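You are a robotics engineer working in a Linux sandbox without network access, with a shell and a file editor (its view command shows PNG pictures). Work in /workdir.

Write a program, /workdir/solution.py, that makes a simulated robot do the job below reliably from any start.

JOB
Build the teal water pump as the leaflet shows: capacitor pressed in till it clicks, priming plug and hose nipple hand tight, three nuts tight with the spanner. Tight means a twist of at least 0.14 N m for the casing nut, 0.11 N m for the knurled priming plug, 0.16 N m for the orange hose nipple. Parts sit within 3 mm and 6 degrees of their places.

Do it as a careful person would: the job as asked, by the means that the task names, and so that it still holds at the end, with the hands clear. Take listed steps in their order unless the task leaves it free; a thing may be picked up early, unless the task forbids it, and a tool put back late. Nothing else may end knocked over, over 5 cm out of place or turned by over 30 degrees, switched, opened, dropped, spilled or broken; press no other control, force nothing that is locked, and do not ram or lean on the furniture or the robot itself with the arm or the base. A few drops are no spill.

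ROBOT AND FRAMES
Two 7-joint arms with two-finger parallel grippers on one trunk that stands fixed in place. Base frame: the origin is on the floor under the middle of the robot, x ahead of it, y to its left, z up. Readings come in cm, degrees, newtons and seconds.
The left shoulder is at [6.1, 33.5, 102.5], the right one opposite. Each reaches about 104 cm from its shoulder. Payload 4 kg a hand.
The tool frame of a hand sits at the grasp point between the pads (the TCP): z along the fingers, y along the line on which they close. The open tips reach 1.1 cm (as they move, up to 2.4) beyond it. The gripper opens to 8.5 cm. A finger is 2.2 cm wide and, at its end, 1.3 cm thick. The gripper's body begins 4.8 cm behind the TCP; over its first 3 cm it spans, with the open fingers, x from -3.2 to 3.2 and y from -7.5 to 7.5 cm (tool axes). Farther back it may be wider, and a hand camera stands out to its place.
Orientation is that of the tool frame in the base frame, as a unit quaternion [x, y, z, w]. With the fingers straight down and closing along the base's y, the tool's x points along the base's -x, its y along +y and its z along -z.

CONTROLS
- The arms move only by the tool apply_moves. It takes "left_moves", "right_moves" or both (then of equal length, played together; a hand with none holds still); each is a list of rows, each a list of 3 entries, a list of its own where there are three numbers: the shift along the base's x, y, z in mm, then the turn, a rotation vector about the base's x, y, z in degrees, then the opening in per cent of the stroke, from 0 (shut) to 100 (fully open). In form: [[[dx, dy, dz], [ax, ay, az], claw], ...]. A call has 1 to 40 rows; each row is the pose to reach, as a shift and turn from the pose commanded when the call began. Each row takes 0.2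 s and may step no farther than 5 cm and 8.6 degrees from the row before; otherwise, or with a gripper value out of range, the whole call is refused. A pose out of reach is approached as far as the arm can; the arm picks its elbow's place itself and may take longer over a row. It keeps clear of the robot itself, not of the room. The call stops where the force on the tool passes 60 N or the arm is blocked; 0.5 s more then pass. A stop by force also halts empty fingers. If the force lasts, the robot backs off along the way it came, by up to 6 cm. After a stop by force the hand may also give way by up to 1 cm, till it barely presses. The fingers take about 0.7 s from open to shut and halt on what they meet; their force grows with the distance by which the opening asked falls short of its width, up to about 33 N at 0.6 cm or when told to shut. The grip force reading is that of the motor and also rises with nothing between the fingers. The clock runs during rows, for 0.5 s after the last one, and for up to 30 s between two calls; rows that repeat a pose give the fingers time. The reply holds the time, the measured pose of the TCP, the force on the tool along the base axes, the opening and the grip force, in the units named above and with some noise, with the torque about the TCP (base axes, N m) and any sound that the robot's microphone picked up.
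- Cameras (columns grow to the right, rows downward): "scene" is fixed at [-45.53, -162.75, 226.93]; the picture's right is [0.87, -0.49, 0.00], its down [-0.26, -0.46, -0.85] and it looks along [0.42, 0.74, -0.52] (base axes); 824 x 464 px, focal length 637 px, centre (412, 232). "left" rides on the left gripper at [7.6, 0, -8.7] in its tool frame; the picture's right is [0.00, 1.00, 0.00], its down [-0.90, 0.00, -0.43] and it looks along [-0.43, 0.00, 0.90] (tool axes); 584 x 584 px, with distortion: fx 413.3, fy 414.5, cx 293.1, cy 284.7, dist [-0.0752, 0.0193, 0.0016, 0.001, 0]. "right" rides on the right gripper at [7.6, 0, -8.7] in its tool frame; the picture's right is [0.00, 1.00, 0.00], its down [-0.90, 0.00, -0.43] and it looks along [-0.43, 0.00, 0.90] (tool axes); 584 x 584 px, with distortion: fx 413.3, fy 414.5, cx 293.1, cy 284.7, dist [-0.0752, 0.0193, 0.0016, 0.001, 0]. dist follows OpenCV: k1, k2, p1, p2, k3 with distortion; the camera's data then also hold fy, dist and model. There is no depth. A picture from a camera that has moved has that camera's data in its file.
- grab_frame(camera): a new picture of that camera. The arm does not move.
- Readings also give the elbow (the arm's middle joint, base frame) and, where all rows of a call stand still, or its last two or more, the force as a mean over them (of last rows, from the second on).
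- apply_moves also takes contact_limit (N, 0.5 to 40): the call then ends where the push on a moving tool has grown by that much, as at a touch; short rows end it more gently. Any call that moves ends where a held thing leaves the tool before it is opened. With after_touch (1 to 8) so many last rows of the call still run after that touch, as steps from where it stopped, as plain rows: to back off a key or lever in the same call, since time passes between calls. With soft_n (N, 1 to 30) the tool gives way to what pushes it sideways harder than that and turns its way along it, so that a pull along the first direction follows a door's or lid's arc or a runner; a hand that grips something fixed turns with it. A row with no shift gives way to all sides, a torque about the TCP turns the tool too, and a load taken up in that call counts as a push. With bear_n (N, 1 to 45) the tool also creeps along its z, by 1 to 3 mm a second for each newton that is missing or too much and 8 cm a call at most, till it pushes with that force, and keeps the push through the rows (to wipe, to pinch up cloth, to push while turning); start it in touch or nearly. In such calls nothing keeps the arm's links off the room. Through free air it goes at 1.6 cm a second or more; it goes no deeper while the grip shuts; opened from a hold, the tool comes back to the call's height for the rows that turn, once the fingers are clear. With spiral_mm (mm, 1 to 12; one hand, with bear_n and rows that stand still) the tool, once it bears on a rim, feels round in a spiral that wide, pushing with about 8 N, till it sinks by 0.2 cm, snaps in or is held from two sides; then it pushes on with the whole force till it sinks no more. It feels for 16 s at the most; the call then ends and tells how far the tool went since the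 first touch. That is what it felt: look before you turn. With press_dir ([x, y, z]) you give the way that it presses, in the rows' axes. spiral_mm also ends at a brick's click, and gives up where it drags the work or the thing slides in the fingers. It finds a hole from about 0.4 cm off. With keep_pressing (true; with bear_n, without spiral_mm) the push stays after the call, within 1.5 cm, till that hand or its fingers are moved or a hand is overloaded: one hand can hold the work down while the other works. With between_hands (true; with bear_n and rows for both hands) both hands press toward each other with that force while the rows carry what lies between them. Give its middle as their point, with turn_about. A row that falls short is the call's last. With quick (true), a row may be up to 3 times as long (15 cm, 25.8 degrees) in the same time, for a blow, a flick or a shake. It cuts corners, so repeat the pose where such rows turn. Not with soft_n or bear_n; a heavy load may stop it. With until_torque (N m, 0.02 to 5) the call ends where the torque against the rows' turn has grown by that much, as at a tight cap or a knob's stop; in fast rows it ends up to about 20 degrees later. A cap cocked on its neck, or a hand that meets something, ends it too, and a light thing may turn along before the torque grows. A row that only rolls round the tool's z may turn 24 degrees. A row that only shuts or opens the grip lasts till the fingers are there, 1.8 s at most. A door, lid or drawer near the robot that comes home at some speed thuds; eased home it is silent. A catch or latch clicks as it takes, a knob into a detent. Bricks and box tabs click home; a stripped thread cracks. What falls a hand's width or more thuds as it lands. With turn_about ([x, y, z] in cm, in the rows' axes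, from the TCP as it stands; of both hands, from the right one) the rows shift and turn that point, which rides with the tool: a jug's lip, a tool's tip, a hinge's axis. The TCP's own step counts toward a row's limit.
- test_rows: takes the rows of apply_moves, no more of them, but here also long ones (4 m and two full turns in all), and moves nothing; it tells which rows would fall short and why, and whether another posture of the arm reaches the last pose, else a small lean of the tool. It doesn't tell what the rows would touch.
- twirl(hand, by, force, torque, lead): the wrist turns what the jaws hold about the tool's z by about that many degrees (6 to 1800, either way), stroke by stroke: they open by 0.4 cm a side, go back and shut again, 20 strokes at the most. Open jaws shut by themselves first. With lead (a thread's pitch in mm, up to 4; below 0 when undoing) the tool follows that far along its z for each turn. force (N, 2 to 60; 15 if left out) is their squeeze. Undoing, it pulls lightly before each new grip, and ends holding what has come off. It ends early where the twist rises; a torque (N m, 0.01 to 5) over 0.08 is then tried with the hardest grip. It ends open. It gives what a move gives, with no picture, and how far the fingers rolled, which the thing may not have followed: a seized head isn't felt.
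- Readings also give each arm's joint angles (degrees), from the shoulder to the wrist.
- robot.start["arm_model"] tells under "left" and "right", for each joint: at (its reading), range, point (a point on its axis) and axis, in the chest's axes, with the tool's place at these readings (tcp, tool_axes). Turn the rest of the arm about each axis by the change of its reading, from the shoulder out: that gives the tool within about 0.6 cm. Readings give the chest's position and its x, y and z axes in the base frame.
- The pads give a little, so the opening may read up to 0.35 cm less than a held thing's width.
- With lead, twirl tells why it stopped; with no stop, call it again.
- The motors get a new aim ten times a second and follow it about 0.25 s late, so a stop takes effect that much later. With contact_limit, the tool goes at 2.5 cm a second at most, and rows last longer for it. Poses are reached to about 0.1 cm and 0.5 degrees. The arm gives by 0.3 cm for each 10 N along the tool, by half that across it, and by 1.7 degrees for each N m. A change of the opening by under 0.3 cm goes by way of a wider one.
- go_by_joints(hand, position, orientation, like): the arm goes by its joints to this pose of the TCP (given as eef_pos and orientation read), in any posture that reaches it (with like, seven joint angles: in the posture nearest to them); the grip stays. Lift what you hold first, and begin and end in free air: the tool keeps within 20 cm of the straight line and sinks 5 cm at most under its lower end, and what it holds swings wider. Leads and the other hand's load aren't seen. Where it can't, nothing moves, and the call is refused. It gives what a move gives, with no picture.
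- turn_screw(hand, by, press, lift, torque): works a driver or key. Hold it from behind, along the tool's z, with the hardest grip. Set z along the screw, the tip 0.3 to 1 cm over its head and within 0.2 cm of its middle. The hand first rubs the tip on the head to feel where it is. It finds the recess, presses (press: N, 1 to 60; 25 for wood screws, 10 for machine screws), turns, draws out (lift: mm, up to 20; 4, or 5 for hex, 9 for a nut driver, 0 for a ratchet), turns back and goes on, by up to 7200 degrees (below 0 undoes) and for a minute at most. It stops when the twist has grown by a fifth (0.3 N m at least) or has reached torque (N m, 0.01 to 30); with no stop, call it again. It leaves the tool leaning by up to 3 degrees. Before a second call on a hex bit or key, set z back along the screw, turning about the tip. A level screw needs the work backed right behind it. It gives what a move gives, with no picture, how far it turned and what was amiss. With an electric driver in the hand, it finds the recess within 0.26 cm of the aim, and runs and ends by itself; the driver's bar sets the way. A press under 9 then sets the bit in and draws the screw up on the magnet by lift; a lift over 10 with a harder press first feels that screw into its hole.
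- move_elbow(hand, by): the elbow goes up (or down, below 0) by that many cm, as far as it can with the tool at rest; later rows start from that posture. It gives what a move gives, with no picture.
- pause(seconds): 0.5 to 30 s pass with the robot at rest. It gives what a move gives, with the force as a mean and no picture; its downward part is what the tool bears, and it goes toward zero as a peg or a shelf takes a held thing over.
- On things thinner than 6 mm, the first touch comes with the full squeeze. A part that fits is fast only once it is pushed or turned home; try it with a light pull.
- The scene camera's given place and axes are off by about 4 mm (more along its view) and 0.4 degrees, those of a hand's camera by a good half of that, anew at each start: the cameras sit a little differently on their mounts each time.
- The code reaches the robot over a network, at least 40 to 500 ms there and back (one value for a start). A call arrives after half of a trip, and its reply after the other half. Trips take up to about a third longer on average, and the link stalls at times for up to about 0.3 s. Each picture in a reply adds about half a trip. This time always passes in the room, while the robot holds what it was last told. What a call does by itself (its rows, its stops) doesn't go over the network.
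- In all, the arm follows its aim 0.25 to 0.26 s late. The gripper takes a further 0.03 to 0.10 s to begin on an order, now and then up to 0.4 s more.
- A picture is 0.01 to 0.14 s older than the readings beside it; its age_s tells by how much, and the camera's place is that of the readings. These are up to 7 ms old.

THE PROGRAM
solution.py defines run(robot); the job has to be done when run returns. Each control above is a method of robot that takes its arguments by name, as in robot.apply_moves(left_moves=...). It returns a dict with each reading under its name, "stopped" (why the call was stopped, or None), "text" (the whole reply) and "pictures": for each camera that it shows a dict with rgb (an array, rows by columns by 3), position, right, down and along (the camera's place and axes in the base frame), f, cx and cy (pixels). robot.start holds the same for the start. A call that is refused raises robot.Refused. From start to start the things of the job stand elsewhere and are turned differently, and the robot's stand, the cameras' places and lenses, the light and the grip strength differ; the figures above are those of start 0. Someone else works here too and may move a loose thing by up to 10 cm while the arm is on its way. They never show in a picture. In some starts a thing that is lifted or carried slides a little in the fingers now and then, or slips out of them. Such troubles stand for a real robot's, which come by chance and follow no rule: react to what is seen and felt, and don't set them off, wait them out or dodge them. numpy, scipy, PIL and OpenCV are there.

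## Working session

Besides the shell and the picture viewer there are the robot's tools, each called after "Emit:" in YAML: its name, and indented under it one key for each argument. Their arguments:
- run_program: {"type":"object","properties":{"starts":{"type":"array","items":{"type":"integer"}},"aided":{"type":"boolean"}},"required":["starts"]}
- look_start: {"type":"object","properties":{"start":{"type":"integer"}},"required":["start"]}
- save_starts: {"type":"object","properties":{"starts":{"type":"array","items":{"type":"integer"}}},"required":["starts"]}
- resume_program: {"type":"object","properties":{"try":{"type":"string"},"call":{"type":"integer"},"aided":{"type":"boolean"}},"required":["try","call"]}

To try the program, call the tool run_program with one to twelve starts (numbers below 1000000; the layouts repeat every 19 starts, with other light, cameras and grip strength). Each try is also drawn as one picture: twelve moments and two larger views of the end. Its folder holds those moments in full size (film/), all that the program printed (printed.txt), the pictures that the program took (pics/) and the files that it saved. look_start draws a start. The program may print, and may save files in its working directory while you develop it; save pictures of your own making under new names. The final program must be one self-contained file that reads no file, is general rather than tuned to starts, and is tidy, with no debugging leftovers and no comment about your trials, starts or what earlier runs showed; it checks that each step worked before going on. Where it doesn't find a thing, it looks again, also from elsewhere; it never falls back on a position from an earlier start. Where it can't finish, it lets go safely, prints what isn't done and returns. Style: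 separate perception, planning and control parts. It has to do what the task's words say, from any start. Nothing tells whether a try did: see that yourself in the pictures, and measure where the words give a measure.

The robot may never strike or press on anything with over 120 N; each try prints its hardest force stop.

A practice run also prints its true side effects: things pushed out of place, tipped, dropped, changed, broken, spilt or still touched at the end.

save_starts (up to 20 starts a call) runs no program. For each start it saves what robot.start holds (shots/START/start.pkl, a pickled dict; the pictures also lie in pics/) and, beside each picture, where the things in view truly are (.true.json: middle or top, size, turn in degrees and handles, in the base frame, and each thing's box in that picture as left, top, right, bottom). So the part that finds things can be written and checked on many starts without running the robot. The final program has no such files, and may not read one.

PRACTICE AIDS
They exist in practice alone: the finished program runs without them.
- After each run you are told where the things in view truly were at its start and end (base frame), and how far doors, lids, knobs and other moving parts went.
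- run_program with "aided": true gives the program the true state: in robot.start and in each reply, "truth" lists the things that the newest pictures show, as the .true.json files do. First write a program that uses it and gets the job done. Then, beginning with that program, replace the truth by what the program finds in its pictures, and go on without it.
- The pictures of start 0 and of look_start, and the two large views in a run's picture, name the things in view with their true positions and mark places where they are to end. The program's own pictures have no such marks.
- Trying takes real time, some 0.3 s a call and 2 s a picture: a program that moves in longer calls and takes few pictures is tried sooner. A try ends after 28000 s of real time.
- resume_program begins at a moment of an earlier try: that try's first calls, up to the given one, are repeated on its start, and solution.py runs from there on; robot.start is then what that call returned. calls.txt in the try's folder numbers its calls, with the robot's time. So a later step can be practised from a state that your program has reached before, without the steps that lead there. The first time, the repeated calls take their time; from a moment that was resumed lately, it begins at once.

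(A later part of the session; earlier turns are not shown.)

```bash
cd /workdir; cat dev/src/60_job.py | sed -n 1,480p
```

```text
# ======================================================================================
# The job
# ======================================================================================

BENCH_GUESS = 74.0
WORK_AREA = (46.0, 91.0, -4.0, 62.0)
LEVEL_VIEWS = ((54, 42, 36, 0, 25), (70, 44, 36, 0, 25), (68, 14, 36, 0, 25), (52, 14, 32, 0, 25))
SLANTED_VIEWS = ((66, 24, 37, -65, 15), (60, 30, 37, 0, 0), (66, 30, 37, 60, 15), (76, 32, 34, 0, 55))
LOOSE = (HOUSING, CASING, SHIELD, GASKET, IMPELLER, ROTOR, SPANNER, BEARING, NIPPLE, CAPACITOR, SEAL, PLUG)
LIKELY = 0.3                # an outline's score that confirms a thing where it is expected


@dataclass(eq=False)
class Thing:
    """A loose part: where it was last seen lying and, while it is carried, its pose in the hand."""
    part: Part
    pose: np.ndarray = None
    held: np.ndarray = None
    near: np.ndarray = None     # where it was lost from sight
    home: np.ndarray = None     # where it is put back
    ground: Ground = None       # what stands round it, once it has gone astray
    shun: tuple = ()            # grasps that have been tried on it in vain where it lies
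    misses: int = 0             # tries at it since it was last held or drawn out
    in_the_way: bool = False    # whether the pump has been moved aside for it

    def trail(self):
        """Points over which it may have fallen."""
        ends = [pose[:2, 3] for pose in (self.home, self.near) if pose is not None]
        return np.linspace(ends[0], ends[-1], 12) if ends else np.zeros((0, 2))

    def stuck(self):
        """Whether it has gone astray to where the fingers don't get round it."""
        return self.ground is not None and self.misses >= 3 and self.part not in (GASKET, SPANNER)


@dataclass
class Thread:
    """A nut on its stud."""
    axis: np.ndarray
    outward: float              # the direction from the pump's middle to the stud
    turn: float = 0.0           # how far the fingers have turned the nut
    firm: bool = False

    @property
    def phase(self):
        """How far into a stroke the fingers lie on its flats."""
        return (self.turn + NUT_STROKE / 2) % NUT_STROKE

    def hand(self, phase=0.0):
        return turned(nut_hand(self.axis, self.outward), -phase, self.axis)


class Job:
    def __init__(self, robot):
        self.arm = Arm(robot)
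        self.bench = BENCH_GUESS
        self.things = [Thing(part) for part in (*LOOSE, NUT, NUT, NUT)]
        self.pump = None
        self.station = None             # where the pump is to stand for the step in hand
        self.look = HOUSING             # how the pump looks by now
        self.height = ROTOR.rest + ROTOR.height
        self.carried = None
        self.maps = {}                  # of the bench as it was found
        self.key = 0.0                  # the turn of the shaft's flat in the housing
        self.threads = {}               # by the angle of the stud
        self.spanner_turn = 0.0         # made on the nut in work
        self.spanner_turns = []         # made on the nuts before it
        self.ringed = None              # the axis of the nut that the spanner is on
        self.threaded = False           # whether the fitting in work has taken its thread

    # ---------------------------------------------------------------- finding things

    def thing(self, part):
        return next(thing for thing in self.things if thing.part is part)

    def clear(self, hang=2.6):
        """The height at which the tool passes over everything with so much hanging below it."""
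        return self.bench + self.height + 1.5 + hang

    def sweep(self, stations):
        views = []
        for x, y, distance, yaw, tilt in stations:
            pose = view_pose(np.array([x, y, self.bench]), distance, yaw, tilt)
            self.arm.travel(self.arm.kinematics.within_reach(pose), self.clear())
            views.append(self.arm.look())
        return views

    def taken(self, thing, core=5.0):
        """Places that belong to other things, each with its radius."""
        places = [(other.pose, other.part.radius) for other in self.things
                  if other is not thing and other.pose is not None]
        if self.pump is None:
            return places
        studs = [(frame(self.stud(angle)), 1.0) for angle in STUD_ANGLES if thing.part is NUT]
        return places + studs + [(self.pump, core)]

    def pump_bodies(self):
        if self.pump is None:
            return []
        bodies = [(FINS + STUDS + ring(1.5, self.height)).points, CAPACITOR.body * [1.2, 1.2, 1] + CAPACITOR_SEAT.foot]
        bodies += [np.r_[CASING.body, OUTLET.points] + CASING_SEAT.foot] if self.look is CLOSED else []
        return [place(self.pump, points) for points in bodies]

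    def bodies(self, thing):
        """Everything that is known but one thing, each as points whose hull holds it."""
        return self.pump_bodies() + [place(other.pose, other.part.body) for other in self.things
                                     if other is not thing and other.pose is not None]

    def survey(self):
        """Calibrates the camera and finds the bench and the parts on it."""
        arm = self.arm
        arm.robot.go_by_joints(hand="right", position=[37, -35, 108], orientation=[0, 1, 0, 0])
        level, slanted = self.sweep(LEVEL_VIEWS), self.sweep(SLANTED_VIEWS)
        arm.mount = calibrate(level + slanted)
        for view in level + slanted:
            view.correct(arm.mount)
        heights = []
        for thing in self.things:
            found = detect(level, thing.part, self.bench + thing.part.rest, WORK_AREA, self.taken(thing), rise=0.3)
            if found and found[0][1] > thing.part.sure:
                thing.pose = found[0][0]
                heights.append(thing.pose[2, 3] - thing.part.rest)
        if not heights:
            raise Failed("no part of the pump is to be seen")
        self.bench = float(np.median(heights))
        for thing in self.things:
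            if thing.pose is not None:
                thing.pose[2, 3] = self.bench + thing.part.rest
        for stations, views in ((LEVEL_VIEWS, level), (SLANTED_VIEWS, slanted)):
            self.maps[stations] = [bench_map(view, self.bench) for view in views]
        housing = self.thing(HOUSING)
        self.pump = self.search(housing) if housing.pose is None else housing.pose
        self.things.remove(housing)

    def leads(self, thing):
        """Points where a lost thing may rest: where it was lost, where something like it shows, or on the pump."""
        part, taken = thing.part, self.taken(thing)
        if thing.near is not None and (self.pump is None or gap(thing.near, self.pump) > 6.0):
            yield np.r_[thing.near[:2, 3], self.bench]
        for stations in (LEVEL_VIEWS, SLANTED_VIEWS):
            views = self.sweep(stations)
            found = [fit for rest in {part.rest, 0.0} for fit in detect(views, part, self.bench + rest, WORK_AREA, taken)]
            found = [(np.r_[pose[:2, 3], self.bench], score) for pose, score in sorted(found, key=lambda fit: -fit[1])]
            yield from [point for point, score in found[:2] if score > part.sure]
            maps = [bench_map(without(view, self.bodies(thing)), self.bench) for view in views]
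            yield from novelties(maps, self.maps[stations], part, self.bench, thing.trail())[:10]
            yield from [point for point, score in found[:2] if score > 0.2]
            if self.pump is not None and stations is LEVEL_VIEWS:
                views = self.look_round(self.pump[:3, 3] + UP * (self.height - 3), 26)
                found = [fit for rise in np.arange(6.0, self.height + 0.5) for fit in
                         detect(views, part, self.bench + rise, around(self.pump, 9.0), self.hidden(thing), 1, 0.6)]
                yield from [pose[:3, 3] - UP for pose, score in sorted(found, key=lambda fit: -fit[1])[:2] if score > 0.2]

    def hidden(self, thing):
        """Places where something else would pass for a thing."""
        return self.taken(thing, 1.5 if thing.part.colour == "grey" else 0.0)

    def look_round(self, point, distance):
        """Three pictures of a place, from above and from the sides that the pump doesn't hide."""
        arm, views = self.arm, []
        away = 180.0 if self.pump is None else bearing_of(point - self.pump[:3, 3])
        obstacles = np.vstack([point, TEST_PANEL + UP * self.bench, *self.bodies(None)])
        for offset in (polar(1, away), polar(distance / 3, away - 70), polar(distance / 3, away + 70)):
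            pose = view_pose(np.minimum(point + offset, [86, 53, 999]), distance)
            while clearance(arm.kinematics.within_reach(pose), STROKE, obstacles) < 2.5:
                pose = raised(pose, 1.0)
            arm.travel(arm.kinematics.within_reach(pose), self.clear())
            views.append(without(arm.look(), self.pump_bodies()[:1] if point[2] < self.bench + 4 else []))
        return views

    def search(self, thing):
        """The pose of a lost thing, whichever way up it rests."""
        part, seen, best = thing.part, [], (None, 0.0)
        self.arm.grip(STROKE)
        for point in self.leads(thing):
            if all(np.linalg.norm(point - other) > 1.2 + 0.3 * part.extent for other in seen):
                try:
                    views = self.look_round(point, 16.5 + max(part.extent, part.height / 2))
                except Failed:
                    self.withdraw()
                    continue
                seen.append(point)
                best = max(best, study(views, part, point, self.hidden(thing)), key=lambda fit: fit[1])
                if best[1] > part.sure or (best[1] > LIKELY and len(seen) > 3):
                    return best[0]
        if best[1] > 0.25:
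            return best[0]
        raise Failed(f"the {part.name} is not to be found")

    def lose(self, thing, near):
        if thing.near is None or gap(near, thing.near) > 1.0:
            thing.shun = ()
        thing.pose, thing.near = None, near

    def spot(self, thing):
        """Renews a thing's pose from close by."""
        view, was, part = self.arm.look(), thing.pose, thing.part
        if lean_of(was) > 0.1:
            found = [refine([view], part.outline, was, (0.3, 0.3, 0, 0, 0, 3 * bool(part.period)))]
        else:
            found = detect([view], part, was[2, 3], around(was, 1.0), count=2)
        if found and found[0][1] > LIKELY:
            pose = found[0][0]
            spin = wrap(yaw_of(pose) - yaw_of(was), part.period) if part.period else 0.0
            thing.pose = frame(pose[:3, 3], turn(UP, spin) @ was[:3, :3])
            if gap(pose, was) < 0.6:
                return view
            thing.shun = ()
        else:
            self.lose(thing, was)
        raise Failed("it was not where it had been")

    def sight_pump(self, view):
        """Renews the pump's pose from a picture; if it isn't where it was, finds it anew."""
        if self.carried:
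            view = past(view, self.carried.part, self.carried.held)
        pose, score = refine([view], self.look.outline, self.pump, (0.4, 0.4, 0, 0, 0, 3))
        if score < LIKELY:
            self.find_pump()
            raise Failed("the pump was not where it had been")
        self.pump = pose

    def find_pump(self, *looks):
        """Finds the pump round its last place, as it has looked so far or in other ways."""
        arm, thing = self.arm, self.carried
        for yaw, distance in ((0, 22), (-30, 28), (30, 28)):
            pose = view_pose(self.pump[:3, 3] + UP * self.height, distance, yaw)
            if thing:
                pose = shifted(pose, polar(-8.0, yaw + 60 * (thing.part is SPANNER)))
            arm.travel(arm.kinematics.within_reach(pose), self.clear(self.hang()))
            view = past(arm.look(), thing.part, thing.held) if thing else arm.look()
            for look in (self.look, *looks):
                found = detect([view], look, self.bench, around(self.pump, 13.0), count=3)
                if found and found[0][1] > LIKELY:
                    pose = found[0][0]
                    options = [turned(pose, a, pose[:3, 3]) for a in np.arange(0, 360, look.period)]
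                    pose = min(options, key=lambda option: abs(wrap(yaw_of(option) - yaw_of(self.pump))))
                    self.pump = refine([view], look.outline, pose, (0.3, 0.3, 0, 0, 0, 2))[0]
                    return
        raise Failed("the pump is not to be found")

    def overview(self, *looks):
        """A picture of the pump from straight above, between the open fingers; renews its pose."""
        arm = self.arm
        for _ in range(2):
            pose = view_pose(self.pump[:3, 3] + UP * self.height, 17, yaw_of(self.pump) / 2)
            arm.travel(arm.kinematics.within_reach(pose), self.clear())
            arm.grip(STROKE)
            view = arm.look()
            for look in (*looks, self.look):
                pose, score = refine([view], look.outline, self.pump, (0.4, 0.4, 0, 0, 0, 3))
                if score > LIKELY:
                    self.pump = pose
                    return view
            self.find_pump(*looks)
        raise Failed("the pump doesn't show clearly")

    # ---------------------------------------------------------------- handling

    def hang(self):
        """How far below the tool point the fingers or their load reach."""
        return max(2.6, -(self.arm.pose[:3, :3] @ self.carried.held[:3, 3])[2]) if self.carried else 2.6

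    def fetch(self, thing, grip, goal=None, period=0.0):
        """Takes a thing up from where it lies, with a grip that will also do at a goal."""
        arm, part = self.arm, thing.part
        if thing.pose is not None and self.hemmed_in(thing, thing.pose):
            self.lose(thing, thing.pose)
        if thing.pose is not None and thing.stuck():
            self.draw_out(thing, thing.pose)
        if thing.pose is None:
            self.recover(thing)
            self.tow(self.station)
        if part is IMPELLER:
            self.find_flat(thing)
        if part is GASKET and thing.ground:
            grip = replace(grip, period=0)
        thing.misses += 1
        obstacles = np.vstack(self.bodies(thing))
        yaw, tilt = choose_grasp(arm.kinematics, grip, thing.pose, obstacles, goal, period, thing.shun, thing.ground)
        foot, tipped = thing.pose[:3, 3], tipping(thing.pose)
        if not part.period:
            thing.pose = tipped @ upright(foot, yaw - grip.yaw)
        on_part = inverse(thing.pose) @ tipped @ grip.pose(foot, yaw, tilt)
        above = max(0.0, part.height - grip.low) + 0.8
        thing.shun += (thing.pose @ on_part,)
        arm.grip(grip.width + grip.spare)
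        arm.travel(arm.kinematics.within_reach(thing.pose @ raised(on_part, above + 2.7)), self.clear(),
                   [thing.pose @ on_part])
        self.spot(thing)
        if arm.move(thing.pose @ raised(on_part, above), pace=0.5, contact_limit=6):
            raise Failed("the fingers met something")
        self.take(thing, thing.pose, thing.pose @ on_part, grip.width, 0.25 + max(0.0, -grip.low))
        self.check_hold(arm.look())

    def take(self, thing, pose, grasp, width, short):
        """Goes down round a thing, shuts the fingers and lifts it; they may stop so far short of the grasp."""
        arm, opening = self.arm, self.arm.opening
        touched = arm.move(grasp, pace=0.25, contact_limit=5)
        if arm.pose[2, 3] > grasp[2, 3] + short:
            raise Failed("the fingers met something")
        if not touched:
            arm.settle(grasp, 0.06, 2)
        if abs(arm.grip(0.0) - width) > 0.4:
            arm.grip(opening)
            raise Failed("the fingers did not close on it")
        thing.held, self.carried, arm.load = inverse(arm.pose) @ pose, thing, arm.width
        if thing.home is None or thing.part is not SPANNER:
            thing.home = pose
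        arm.step(UP * 3.0, pace=1.0)
        thing.shun, thing.misses = (), 0

    def recover(self, thing):
        """Finds a lost thing, and stands it up in the open if it has fallen over or lies at the pump's foot."""
        part = thing.part
        for _ in range(7):
            pose = self.search(thing)
            maps = [bench_map(view, self.bench) for view in self.sweep(LEVEL_VIEWS)]
            thing.ground = Ground(maps, self.maps[LEVEL_VIEWS], self.bodies(thing), self.bench)
            if not (fallen(part, pose) or thing.in_the_way or self.hemmed_in(thing, pose)):
                thing.pose = pose
                return
            self.lose(thing, frame(waist(part, pose)[0]))
            if self.hemmed_in(thing, pose):
                self.make_room(thing)
            elif thing.stuck():
                self.draw_out(thing, pose)
            else:
                self.turn_over(thing, pose)
        raise Failed("it doesn't stay upright")

    def hemmed_in(self, thing, pose):
        """Whether a thing that the fingers have missed lies close to the pump."""
        part = thing.part
        if not (thing.ground and thing.misses and part.solid) or thing.in_the_way:
            return False
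        point = place(inverse(self.pump), waist(part, pose)[0])
        room = min(np.hypot(*point[:2]) - 6.0, np.hypot(*(point - CUP)[:2]) - 1.8) - part.radius
        return point[2] < 4.5 and room < 3.5

    def make_room(self, thing):
        """Shifts the pump along its length, away from a thing that lies at its foot."""
        beyond = (inverse(self.pump) @ thing.near)[0, 3] > 2.5
        self.haul(self.pump @ frame((-4.5 if beyond else 7.0, 0, 0)))
        thing.in_the_way, thing.misses, thing.shun = True, 0, ()

    def turn_over(self, thing, pose):
        """Takes a part and sets it down in the open: upright, or at least so that it can be stood up next."""
        arm, part = self.arm, thing.part
        clear = self.clear(3.0 + max(part.height / 2, part.radius))
        thing.misses += 1
        lift = choose_lift(arm.kinematics, part, pose, thing.ground, thing.shun, clear)
        thing.shun += (lift.grasp,)
        if thing.in_the_way:
            thing.ground.add(place(raised(self.station, self.bench), PUMP_ROOM))
        spot = choose_spot(arm.kinematics, part, pose, lift, thing.ground, clear)
        arm.grip(lift.width + LIFT_SPARE)
        arm.travel(raised(lift.grasp, 4.0), clear, [lift.grasp])
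        arm.settle(raised(lift.grasp, 2.5), 0.06, 2)
        self.take(thing, pose, lift.grasp, lift.width, 0.5)
        thing.in_the_way = False
        arm.travel(raised(spot, 4.0), clear, [spot])
        arm.settle(raised(spot, 1.2), 0.1, 2)
        arm.lower(2.0, 3, 0.08)
        self.part_with()
        arm.grip(lift.width + LIFT_SPARE)
        if part is SHIELD and lift.tilt > 45:
            self.topple(thing)
        arm.step(UP * 4.0, pace=0.5)

    def topple(self, thing):
        """Lets go of the shield, which stands on its edge, and draws it over by its upper ear."""
        arm, yaw = self.arm, yaw_of(self.arm.pose)
        hook = pinch(thing.near[:3, 3] + polar(3.0, yaw, 4.3), 0.0, yaw, 30.0, 0.0)
        arm.step(-3.5 * arm.pose[:3, 2], pace=0.3)
        arm.travel(raised(hook, 3.0), self.clear(), [hook])
        arm.grip(0.0)
        arm.move(hook, pace=0.5, contact_limit=5)
        arm.step(polar(-5.5, yaw, 1.0), pace=0.4, contact_limit=8)
        self.lose(thing, shifted(thing.near, polar(-4.7, yaw)))

    def draw_out(self, thing, pose):
        """Bears on a part with the shut fingers and draws it to where there is room to take it."""
        arm, thing.misses = self.arm, 0
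        hand, shift = choose_drag(arm.kinematics, thing.part, pose, thing.ground, self.clear())
        arm.grip(0.0)
        arm.travel(raised(hand, 4.0), self.clear(), [hand, shifted(hand, shift)])
        if not arm.lower(5.5, 4, 0.2):
            raise Failed("the fingers did not find it")
        arm.step(-UP * 0.25)
        start = arm.pose
        arm.step(shift, pace=0.4, contact_limit=20)
        self.lose(thing, shifted(pose @ frame(UP * min(thing.part.height / 2, 4.2)), (arm.pose - start)[:3, 3]))
        arm.step(UP * 3.0, pace=0.5)

    def check_hold(self, view):
        thing = self.carried
        held, score = in_hand(view, thing.part, thing.held)
        if score > 0.2:
            thing.held = held

    def holding(self, pose):
        """The hand's pose that gives the carried thing this pose."""
        return pose @ inverse(self.carried.held)

    def foot_height(self):
        """Of the carried thing, over the bench."""
        return (self.arm.pose @ self.carried.held)[2, 3] - self.bench

    def release(self):
        self.carried = None
        self.arm.grip(self.arm.width + 0.7)

    def part_with(self):
        """Notes that the carried thing is no longer in the hand, and where that was."""
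        thing = self.carried
        self.lose(thing, self.arm.pose @ thing.held @ frame(UP * min(thing.part.height / 2, 4.2)))
        self.carried, self.ringed, self.arm.load = None, None, 0.0

    def withdraw(self):
        """Takes the hand straight up, off whatever it is at."""
        arm = self.arm
        if self.ringed is not None:
            self.ring_off()
        rise = self.clear(self.hang()) - arm.pose[2, 3]
        if rise > 0.5 and arm.move(arm.kinematics.within_reach(raised(arm.aim, min(rise, 4.0))), pace=0.5,
                                   contact_limit=14 if self.carried else 8):
            raise Failed("the hand is caught on something")

    def put_back(self):
        """Sets the carried thing down where it was taken from."""
        arm, thing = self.arm, self.carried
        arm.travel(arm.kinematics.within_reach(self.holding(raised(thing.home, 3.0))), self.clear(self.hang()))
        if not self.holds_fallen():
            self.check_hold(arm.look())
        arm.settle(self.holding(raised(thing.home, 1.2)), 0.06, 3)
        arm.lower(1.2 if thing.part is SPANNER else 1.5, 5)
        if self.holds_fallen():
            self.part_with()
        else:
            thing.pose = thing.home
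        self.release()
        self.withdraw()

    def holds_fallen(self):
        return self.carried is not None and fallen(self.carried.part, self.carried.home)

    def attempt(self, label, action, *arguments, tries=14):
        """Runs a step, and again after a mishap; every other time with a fresh grip."""
        for count in range(tries):
            try:
                if count:
                    self.withdraw()
                    if self.holds_fallen() or (self.carried and count % 2 == 0):
                        self.put_back()
                return action(*arguments)
            except (Failed, self.arm.robot.Refused) as trouble:
                print(f"{label}: {trouble}")
                if isinstance(trouble, Dropped):
                    self.part_with()
        raise Failed(label)

    # ---------------------------------------------------------------- moving the pump

    def tow(self, station):
        """Brings the pump to where the hand can work on it from straight above."""
        self.station = station
        for _ in range(5):
            ready = workable(self.arm.kinematics, self.pump) if self.look is CLOSED else stands_at(self.pump, station)
            if ready or any(thing.in_the_way for thing in self.things):
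                return
            if self.carried:
                self.put_back()
            self.haul(station)
        raise Failed("the pump doesn't follow to its working place")

    def haul(self, goal):
        """Draws the pump by its cup toward a goal, as far as one grip goes."""
        def at_cup(pump):
            return CUP_GRIP.pose(place(pump, CUP * [1, 1, 0]), yaw_of(pump) + lag)
```

```bash
cd /workdir; cat dev/src/60_job.py | sed -n 480,940p
```

```text
            return CUP_GRIP.pose(place(pump, CUP * [1, 1, 0]), yaw_of(pump) + lag)

        arm = self.arm
        if self.look is CLOSED:
            self.find_pump()
        route = tow_path(self.pump, goal)
        lag = np.clip(-0.15 * (yaw_of(self.pump) + yaw_of(route[-1])), -15, 15)
        ahead = [at_cup(pump) for pump in (self.pump, *route[::4], route[-1])]
        arm.travel(arm.kinematics.within_reach(ahead[0] @ frame((0, 0, -7))), self.clear(), ahead)
        arm.grip(CUP_GRIP.width + CUP_GRIP.spare)
        if self.look is not CLOSED:
            self.sight_pump(arm.look())
        route = tow_path(self.pump, goal)
        if arm.move(at_cup(self.pump), pace=0.5, contact_limit=10):
            raise Failed("the fingers met something at the cup")
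        if abs(arm.grip(0.0) - CUP_GRIP.width) < 0.4:
            arm.follow([(at_cup(pump), 0.0) for pump in route + route[-1:] * 2])
            self.pump = route[-1]
        arm.grip(CUP_GRIP.width + CUP_GRIP.spare)
        self.find_pump()

    # ---------------------------------------------------------------- stacking

    def bring(self, seat, key):
        """Carries a part over its seat; gives its pose there for a height of its foot.

        key: its turn in the housing, if that matters.
        """
        arm, part = self.arm, seat.part
        yaw = yaw_of(arm.pose @ self.carried.held)
        if seat.period:
            in_fingers = yaw - yaw_of(arm.pose)
            yaw = in_fingers + wrap(yaw_of(self.pump) + key - in_fingers, seat.period)
        else:
            yaw = np.clip(yaw, -20, 20)
        yaw -= yaw_of(self.pump)

        def above(height):
            return self.pump @ upright([*seat.foot[:2], height], yaw)

        passing = self.height + 0.8
        ahead = [self.holding(above(passing)), self.holding(above(seat.foot[2]))]
        if self.look is CLOSED:
            self.find_pump()
            arm.travel(self.holding(above(seat.entry + 2.5)), self.clear(self.hang()), ahead[1:])
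        else:
            arm.travel(standoff(ahead[0], 5.0 + part.radius), self.clear(self.hang()), ahead)
            view = arm.look()
            self.sight_pump(view)
            self.check_hold(view)
            arm.move(self.holding(above(passing)))
        view = arm.look()
        self.check_hold(view)
        if part is NUT:
            self.sight_stud(view, above(STUD_TOP))
        return above

    def set_on(self, seat, key=0.0):
        """Brings the carried part to the pump and lowers it into its seat."""
        arm, above = self.arm, self.bring(seat, key)
        depth = seat.reach or seat.foot[2]
        arm.move(self.holding(above(seat.entry + 1.0)), pace=1.5)
        arm.settle(self.holding(above(seat.entry + 0.25)), 0.045, 4)
        arm.heard = ""
        if depth > seat.entry:
            return
        if self.foot_height() > depth + 1.2:
            arm.lower(self.foot_height() - depth - 0.7, 6, 0.2)
        for force in (5, 10) if seat.reach else (5, 10, 0):
            if force:
                arm.lower(self.foot_height() - depth + 0.6, force, 0.08)
            else:
                arm.feel(8)
            if self.foot_height() < depth + seat.slack:
                return
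        arm.move(self.holding(above(max(seat.entry + 1.0, self.foot_height()))), pace=0.8)
        raise Failed("it stops short of its seat")

    def seen_in(self, seat):
        """Looks whether a part sits in its place."""
        view = self.overview(seat.look) if seat.look else self.overview()
        part, expected = seat.part, self.pump @ frame(seat.foot)
        if part.period:
            expected = best_yaw([view], part.outline, expected, min(part.period, 60))
        pose, score = refine([view], part.outline, expected, (0.3, 0.3, 0.5, 2, 2, 3 * bool(part.period)), 0.005)
        proud = pose[2, 3] - expected[2, 3]
        return (score > part.sure and colour_share([view], part, pose) > 0.35 and lean_of(pose) < 5
                and gap(pose, expected) < 0.25 + 0.4 * max(proud, 0) and -0.65 < proud < seat.proud)

    def lost_at_pump(self, thing):
        return thing.pose is None and not self.carried and thing.near is not None and gap(thing.near, self.pump) < 10

    def fitted(self, seat):
        self.things.remove(self.thing(seat.part))
        self.height = max(self.height, seat.foot[2] + seat.part.height)
        self.look = seat.look or self.look

    def shaft_yaw(self):
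        """The turn of the shaft's flat in the housing, seen against the black seal."""
        views = []
        for side in (3.2, -3.2):
            self.arm.travel(view_pose(place(self.pump, [0, side, SHAFT_TOP]), 14.5), self.bench + SHAFT_TOP + 2.5)
            views.append(self.arm.look())
        return wrap(shaft_flat(views, self.pump @ frame(ROTOR_SEAT.foot)) - yaw_of(self.pump))

    def stack(self, seat, station):
        """Puts one part of the stack into its place."""
        arm, part = self.arm, seat.part
        thing = self.thing(part)
        if self.lost_at_pump(thing) and self.seen_in(seat):
            if part is CAPACITOR:
                self.press_again(seat)
            return self.fitted(seat)
        self.tow(station)
        if not self.carried:
            self.key = self.shaft_yaw() if part is IMPELLER else 0.0
            self.fetch(thing, seat.grip, self.pump @ upright(seat.foot, self.key), seat.period)
        self.set_on(seat, self.key)
        if part is CAPACITOR:
            self.press_home()
        if 3 < abs(self.key) < 40:
            play = np.copysign(5.0, self.key)
            arm.orbit(self.pump[:3, 3], -self.key - play)
            arm.orbit(self.pump[:3, 3], play)
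        self.part_with()
        self.release()
        self.height = max(self.height, seat.foot[2] + part.height)
        self.withdraw()
        if not self.seen_in(seat):
            raise Failed("it is not seen in its place")
        return self.fitted(seat)

    def find_flat(self, thing):
        """Looks straight down the impeller's bore for its flat."""
        self.arm.travel(view_pose(thing.pose[:3, 3] + UP * 1.5, 15.5), self.clear())
        self.arm.grip(STROKE)
        view = self.spot(thing)
        thing.pose = with_flat_found(view, thing.pose)

    def press_home(self):
        """Presses the capacitor on until its catch is heard."""
        for force in (9, 13, 0):
            if "snap" in self.arm.heard or "click" in self.arm.heard:
                return
            if force:
                self.arm.lower(0.8, force, 0.05)
        raise Failed("no click was heard")

    def press_again(self, seat):
        """Presses the shut fingers on a capacitor that stands in its cup, unless it is felt to be home."""
        arm = self.arm
        top = pinch(place(self.pump, seat.foot + UP * CAPACITOR.height), 0.0, 0.0, 10.0, -0.2)
        arm.grip(0.0)
        arm.travel(raised(top, 2.5), self.clear(), [top])
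        arm.heard = ""
        arm.lower(3.0, 5)
        if arm.pose[2, 3] > top[2, 3] + 0.2:
            self.press_home()
        self.withdraw()

    # ---------------------------------------------------------------- nuts

    def stud(self, angle, height=0.0):
        return place(self.pump, polar(STUD_CIRCLE, angle, height))

    def sight_stud(self, view, expected):
        """Corrects the pump's place by the end of one stud."""
        pose, score = refine([view], STUD_END, expected, (0.2, 0.2, 0, 0, 0, 0), 0.02)
        if score > 0.4:
            self.pump = shifted(self.pump, (pose - expected)[:3, 3])

    def nut_shows(self, angle):
        """Looks whether there is a nut on a stud."""
        view = self.overview()
        stud = frame(self.stud(angle, 14.0))
        found = detect([view], NUT, stud[2, 3], around(stud, 0.6), count=2, rise=0.4)
        return bool(found) and found[0][1] > NUT.sure

    def fit_nut(self, angle):
        """Sets a nut on a stud and runs it down with the fingers to just over the casing."""
        arm, thing = self.arm, self.thing(NUT)
        self.tow(SCREWING_PLACE)
        if self.lost_at_pump(thing) and self.nut_shows(angle):
            turn_so_far = self.threads[angle].turn if angle in self.threads else 0.0
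            self.threads[angle] = Thread(self.stud(angle), yaw_of(self.pump) + angle, turn_so_far)
        else:
            if not self.carried:
                self.fetch(thing, NUT_SEATS[angle].grip)
            self.set_on(NUT_SEATS[angle], angle + yaw_of(arm.pose @ thing.held) - yaw_of(arm.pose))
            self.threads[angle] = Thread(np.r_[(arm.pose @ thing.held)[:2, 3], self.bench], yaw_of(self.pump) + angle)
            self.part_with()
        self.turn_nut(self.threads[angle], NUT_RUN)
        self.things.remove(thing)

    def snug_nuts(self):
        """Turns the nuts down in turn, a little at a time, so that the casing doesn't tip."""
        self.overview()
        for angle, thread in self.threads.items():
            if gap(frame(thread.axis), frame(self.stud(angle))) > 0.2:
                thread.axis, thread.outward = self.stud(angle), yaw_of(self.pump) + angle
        for more, thread in itertools.product(NUT_ROUNDS, self.threads.values()):
            if not thread.firm and thread.turn < NUT_RUN + more:
                self.turn_nut(thread, NUT_RUN + more)
        if not all(thread.firm for thread in self.threads.values()):
            for thread in self.threads.values():
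                thread.turn -= NUT_ROUNDS[-1] * (not thread.firm)
            raise Failed("a nut doesn't take the thread")

    def reach_round(self, start, opening, ahead=()):
        """Brings the open fingers round a part that is on its thread."""
        arm = self.arm
        arm.grip(opening)
        if np.linalg.norm((start - arm.pose)[:3, 3]) > 2.0:
            arm.travel(raised(start, 2.0), self.clear(), [start, *ahead])
        if arm.move(start, pace=0.3, contact_limit=6) and np.linalg.norm((start - arm.pose)[:3, 3]) > 0.3:
            raise Failed("the fingers met something beside it")

    def turn_nut(self, thread, goal):
        """Turns a nut with the fingers until it is firm or has gone so far in all; near its seat it feels its way."""
        arm, start, axis = self.arm, thread.hand(), thread.axis
        self.reach_round(thread.hand(thread.phase), NUT_LOOSE, [start, thread.hand(NUT_STROKE)])
        arm.move(thread.hand(thread.phase))
        arm.grip(NUT_SHUT)
        twists = [0.0]
        while thread.turn < goal and not thread.firm:
            if arm.pose[2, 3] > start[2, 3] + 0.14:
                arm.grip(NUT_LOOSE)
                arm.settle(raised(thread.hand(thread.phase), -0.03), 0.05, 2)
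                arm.grip(NUT_SHUT)
            if abs(arm.width - 1.35) > 0.3:
                raise Failed("it is not between the fingers")
            if thread.turn < NUT_RUN - 7 * NUT_STROKE:
                strokes = 1 if thread.phase else 4
                if arm.follow((nut_stroke(start, axis, thread.phase) + nut_regrip(start, axis)) * strokes, quick=True):
                    raise Failed("the fingers met something beside the nut")
                thread.turn += strokes * NUT_STROKE - thread.phase
                continue
            near = NUT_RUN <= thread.turn < NUT_RUN + NUT_ROUNDS[-2] or twists[-1] > 0.05
            end = min(thread.phase + (5.0 if near else 30.0), thread.phase + goal - thread.turn, NUT_STROKE)
            stroke = nut_stroke(start, axis, thread.phase, end, 1 + int((end - thread.phase) / 7.6))
            arm.follow(stroke + stroke[-1:] * 2)
            thread.turn += end - thread.phase
            twists.append(arm.twist(axis))
            thread.firm = min(twists[-2:]) > 0.05 and sum(twists[-2:]) > NUT_FIRM * 2
            if end == NUT_STROKE and thread.turn < goal and not thread.firm:
                arm.follow(nut_regrip(start, axis), quick=True)
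        arm.grip(NUT_LOOSE)
        self.withdraw()

    def aim_ring(self, angle, first):
        """Brings the spanner's ring square over a nut, as early in the sweep as the nut's corners allow."""
        arm, thing = self.arm, self.carried
        for count in range(7):
            view = arm.look()
            if count == 0:
                self.check_hold(view)
                if self.spanner_askew():
                    raise Failed("the spanner has shifted in the fingers")
            sight = sight_ring(view, arm.pose @ thing.held, self.stud(angle, STUD_TOP))
            if sight is None:
                self.find_pump()
                raise Failed("the stud doesn't show through the ring")
            spanner, stud, corner = sight
            thing.held = inverse(view.tool) @ spanner
            self.pump = shifted(self.pump, stud - self.stud(angle, STUD_TOP))
            limit = first + np.copysign(1.5, wrap(yaw_of(spanner) - first + 30))
            askew = wrap(limit - (limit - corner) % 60 - yaw_of(spanner))
            miss = (stud - spanner[:3, 3]) * [1, 1, 0]
            if np.linalg.norm(miss) < 0.04 + 0.015 * count and abs(askew) < 1.5 + 0.3 * count:
                return
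            arm.orbit(spanner[:3, 3], askew)
            arm.step(0.8 * miss, hold=3)

    def spanner_askew(self):
        return abs(self.carried.held[2, 0]) > 0.06

    def ring_on(self, angle, first):
        """Lowers the spanner's ring round a nut; where it lands on top, it feels for the way on."""
        arm = self.arm
        for _ in range(3):
            self.aim_ring(angle, first)
            free, self.ringed = arm.force[2], self.stud(angle)
            arm.step(-UP * (self.foot_height() - 14.4), pace=0.2, hold=3)
            for radius in (0.14, 0.22, 0.0):
                if self.sink_ring(free):
                    return
                if radius:
                    arm.follow(wiggle(raised(arm.aim, 0.02), self.stud(angle), radius), contact_limit=3)
                    arm.wait()
            self.ring_off()
        raise Failed("the ring doesn't go on")

    def sink_ring(self, free):
        """Lowers the ring until it bears on something; tells whether it is round the nut by then."""
        arm = self.arm
        for _ in range(14):
            aside = arm.sidestep()
            if self.foot_height() < NUT_FOOT + 0.2 or (arm.force[2] - free > 1.3 and not aside.any()):
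                break
            arm.step(aside - UP * 0.13 * (arm.force[2] - free < 1.3), hold=3)
        return self.foot_height() < NUT_FOOT + 0.4

    def ring_off(self):
        """Lifts the ring off its nut with a light pull, and rocks it loose where it binds."""
        arm, centre = self.arm, self.ringed
        for count, force in enumerate((2.5, 2.5, 3.0, 3.5, 4.0, 5.0, 6.0, 7.0)):
            arm.relax(centre)
            rise = STUD_TOP + 0.3 - self.foot_height()
            if not arm.follow(rocking(arm.aim, centre, rise, 1.5 * bool(count)), contact_limit=force):
                self.ringed = None
                return
            arm.step(-UP * 0.1, hold=3)
        raise Failed("the ring sticks on the nut")

    def pull(self, centre, last):
        """Turns the spanner in small steps; tells whether the nut holds the twist."""
        arm, twist = self.arm, 0.0
        while twist < NUT_TWIST and wrap(yaw_of(arm.aim @ self.carried.held) - last) > 0:
            step = 3.0 if twist < 0.09 else 1.5
            arm.orbit(centre, -step, hold=3)
            self.spanner_turn += step
            twist = arm.twist(centre)
            if twist > NUT_TWIST:
                arm.wait()
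                twist = (twist + arm.twist(centre)) / 2
        arm.orbit(centre, 0.8 + 8 * max(twist, 0.0), hold=3)
        return twist >= NUT_TWIST

    def tighten(self, angle):
        """Turns a nut with the spanner until it is tight, and notes how far it turned."""
        arm, thing = self.arm, self.thing(SPANNER)
        self.tow(SCREWING_PLACE)
        if self.carried and self.spanner_askew():
            self.put_back()
        if not self.carried:
            self.fetch(thing, SPANNER_GRIP)
        first, last = spanner_sweep(arm.kinematics, self.pump, angle)
        hovers = [self.holding(upright(self.stud(angle, STUD_TOP + 0.3), a)) for a in (first - 30, first, last)]
        arm.travel(hovers[0], self.clear(), hovers[1:])
        for _ in range(10):
            self.ring_on(angle, first)
            tight = self.pull(self.stud(angle), last)
            self.ring_off()
            if tight:
                self.withdraw()
                self.spanner_turns.append(self.spanner_turn)
                self.spanner_turn = 0.0
                return
        raise Failed("it doesn't get tight")

    def go_over_nuts(self):
        """Goes on round the nuts until the other two have stayed tight since the last one was drawn down."""
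        turns = self.spanner_turns
        while len(turns) < 5 or (max(turns[-2:]) > SPANNER_PLAY and len(turns) < 12):
            self.tighten(STUD_ANGLES[len(turns) % 3])

    def stow_spanner(self):
        if not self.carried and self.thing(SPANNER).pose is None:
            self.fetch(self.thing(SPANNER), SPANNER_GRIP)
        if self.carried:
            self.put_back()

    # ---------------------------------------------------------------- fittings

    def start_thread(self, seat):
        """Sets a fitting into its port, gives it its first turn and tries it with a light pull; gives its foot."""
        arm = self.arm
        self.set_on(seat)
        foot = (arm.pose @ self.carried.held)[:3, 3]
        sink = 0.06 + FITTING_LEAD * FIRST_TURN / 360
        arm.follow([(raised(turned(arm.aim, -FIRST_TURN * share, foot), -sink * share), 0.0)
                    for share in np.linspace(0, 1, 23)[1:]])
        for _ in range(6):
            arm.step(UP * 0.1, hold=3)
            if arm.force[2] < -2.5:
                arm.step(-UP * 0.1)
                self.part_with()
                self.threaded = True
                arm.grip(seat.grip.width + 1.0)
                arm.orbit(foot, FIRST_TURN)
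                return foot
        raise Failed("it doesn't take the thread")

    def screw_in(self, seat):
        """Sets a fitting into its port and turns it hand tight."""
        arm, thing = self.arm, self.thing(seat.part)
        self.tow(SCREWING_PLACE)
        if self.threaded:
            self.overview()
            foot = place(self.pump, seat.foot + UP * 0.25)
        else:
            if not self.carried:
                self.fetch(thing, seat.grip)
            foot = self.start_thread(seat)
        self.height = max(self.height, seat.entry + seat.part.height)
        self.reach_round(seat.grip.pose(foot, 0.0), seat.grip.width + 1.0)
        stops = 0
        for _ in range(5):
            arm.call("twirl", hand="left", by=1440, force=15, torque=seat.twist, lead=10 * FITTING_LEAD)
            arm.opening = arm.width
            if arm.width < seat.grip.width / 2:
                self.threaded = False
                raise Failed("it has come out of its port")
            stops = stops + 1 if "rose to the torque" in arm.reply["text"] else 0
            if stops == 2:
                break
        else:
            raise Failed("it doesn't get tight")
        self.withdraw()
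        if not self.seen_in(seat):
            raise Failed("it is not seen in its place")
        self.threaded = False
        self.fitted(seat)

    # ---------------------------------------------------------------- the whole

    def steps(self):
        yield "finding the parts", self.survey
        for seat in STACK_SEATS:
            yield f"fitting the {seat.part.name}", self.stack, seat, STACKING_PLACE
        yield "fitting the casing", self.stack, CASING_SEAT, SCREWING_PLACE
        for number, angle in enumerate(STUD_ANGLES, 1):
            yield f"running down nut {number}", self.fit_nut, angle
        yield "turning the nuts finger tight", self.snug_nuts
        for number, angle in enumerate(STUD_ANGLES, 1):
            yield f"tightening nut {number}", self.tighten, angle
        yield "going over the nuts again", self.go_over_nuts
        yield "putting the spanner back", self.stow_spanner
        for seat in (PLUG_SEAT, NIPPLE_SEAT):
            yield f"screwing in the {seat.part.name}", self.screw_in, seat

    def park(self):
        """Sets down what is still held and takes the hand well clear."""
        self.withdraw()
        if self.carried:
            self.put_back()
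        self.arm.travel(frame(PARKING_PLACE + UP * self.bench, hand_axes(0)), self.clear())


def run(robot):
    job = Job(robot)
    steps = list(job.steps())
    try:
        while steps:
            job.attempt(*steps[0])
            del steps[0]
        print("The pump is built.")
    except Exception as trouble:
        print(f"Stopped ({trouble}). Not done: " + "; ".join(label for label, *_ in steps))
    try:
        job.attempt("taking the hand away", job.park, tries=3)
    except Failed:
        print("The hand could not be taken away.")
```

```bash
cd /workdir; for k in 3 7 9 5; do echo == $k; grep -E "^(CASE|INJECT|GOT|CASEFAIL|PRINT|    make_room|    topple|REFUSED)" runs/032_start$k/log.txt | cut -c1-150; done
```

```text
== 3
CASE end shield invert call 75 real 350
    topple TOPPLED
INJECT invert
    topple TOPPLED
GOT end shield (68.90,44.40,77.04) y-56.7 l0.2 mid [68.9  44.4  78.34] call 232
CASE end shield invert call 241 real 902
    topple TOPPLED
INJECT invert
PRINT again: the fingers did not close on it
    make_room ROOM (80.49,30.54,74.07) y0.8 l0.0
GOT end shield (69.07,46.07,77.16) y15.0 l0.2 mid [69.07 46.07 78.46] call 540
CASE impeller foot call 551 real 1805
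CASEFAIL impeller Failed("a place is out of the arm's reach")
CASE end shield transit call 584 real 1885
INJECT end shield transit 5 near [68.8 33.4 91.9]
    topple TOPPLED
REFUSED go_by_joints it found no way there; nothing moved
REFUSED go_by_joints it found no way there; nothing moved
    topple TOPPLED
GOT end shield (71.68,44.59,77.11) y50.2 l0.1 mid [71.68 44.59 78.41] call 795
CASE end shield invert call 805 real 2544
CASEFAIL end shield Failed('the elbow would swing out too far')
PRINT rss 422 real 2697 calls 859 t 1916.8 cpu 362
== 7
CASE end shield invert call 75 real 402
    topple TOPPLED
INJECT invert
    topple TOPPLED
    topple TOPPLED
    topple TOPPLED
    topple TOPPLED
GOT end shield (71.85,45.19,76.96) y58.9 l0.2 mid [71.86 45.19 78.26] call 482
CASE shaft seal corner call 491 real 1700
PRINT first: it was not where it had been
INJECT shaft seal corner 0 near [67.7 33.8 78.5]
REFUSED go_by_joints it found no way there; nothing moved
GOT shaft seal (64.39,39.86,77.08) y-0.0 l1.0 mid [64.4  39.86 77.78] call 695
CASE end shield invert call 707 real 2327
PRINT first: it was not where it had been
CASEFAIL end shield Failed('the fingers did not close on it')
CASE bearing foot call 803 real 2579
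PRINT first: it was not where it had been
REFUSED go_by_joints it found no way there; nothing moved
REFUSED go_by_joints it found no way there; nothing moved
CASEFAIL bearing Failed('the hand met something on its way')
REFUSED go_by_joints it found no way there; nothing moved
PRINT rss 422 real 2791 calls 873 t 2056.6 cpu 322
== 9
CASE nut corner call 75 real 422
INJECT nut corner 0 near [67.9 33.5 78.2]
PRINT again: the hand met something on its way
PRINT again: the pump was not where it had been
    make_room ROOM (80.04,30.22,74.01) y2.1 l0.0
PRINT again: the fingers met something
PRINT again: the fingers met something
PRINT again: the fingers met something
GOT nut (62.90,42.83,77.00) y1.9 l1.3 mid [62.9  42.83 77.33] call 469
CASE rotor foot call 481 real 1596
REFUSED go_by_joints it found no way there; nothing moved
REFUSED go_by_joints it found no way there; nothing moved
REFUSED go_by_joints it found no way there; nothing moved
CASEFAIL rotor Failed('the hand met something on its way')
REFUSED go_by_joints it found no way there; nothing moved
REFUSED go_by_joints it found no way there; nothing moved
REFUSED go_by_joints it found no way there; nothing moved
CASE hose nipple foot call 517 real 1725
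REFUSED go_by_joints it found no way there; nothing moved
CASEFAIL hose nipple Failed('the hand met something on its way')
REFUSED go_by_joints it found no way there; nothing moved
CASE impeller transit call 549 real 1854
INJECT impeller transit 2 near [61.3 29.6 91.9]
GOT impeller (59.10,29.43,77.99) y-2.5 l0.8 mid [59.11 29.44 78.74] call 623
CASE gasket transit call 632 real 2086
INJECT gasket transit 6 near [69.5 34.3 91.3]
PRINT again: it slipped out of the fingers
PRINT again: it slipped out of the fingers
PRINT again: the fingers met something
PRINT again: the fingers did not close on it
PRINT again: the fingers met something
GOT gasket (60.85,36.84,77.88) y35.3 l9.4 mid [60.86 36.84 77.98] call 822
PRINT rss 285 real 2676 calls 835 t 2075.5 cpu 225
== 5
CASE priming plug corner call 101 real 525
CASEFAIL priming plug Failed('the hand met something on its way')
CASE nut foot call 129 real 644
INJECT nut foot 0 near [63.5 33.3 78.3]
PRINT again: the hand met something on its way
    make_room ROOM (72.68,29.89,74.06) y-65.4 l0.0
PRINT again: the fingers met something
PRINT again: the fingers met something
PRINT again: the fingers met something
PRINT again: the fingers did not close on it
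PRINT again: the fingers did not close on it
PRINT again: the hand met something on its way
GOT nut (62.96,20.35,76.94) y3.0 l0.2 mid [62.96 20.35 77.26] call 683
CASE hose nipple corner call 692 real 2311
CASEFAIL hose nipple Failed('the hand met something on its way')
CASE spanner transit call 723 real 2397
INJECT spanner transit 4 near [62.2 36.9 91.5]
PRINT again: it was not where it had been
PRINT again: it was not where it had been
PRINT again: it was not where it had been
PRINT again: it was not where it had been
PRINT again: it was not where it had been
PRINT again: it was not where it had been
PRINT again: it was not where it had been
PRINT again: it was not where it had been
PRINT again: it was not where it had been
CASEFAIL spanner Failed('again')
PRINT rss 322 real 3879 calls 1354 t 3136.6 cpu 372
```

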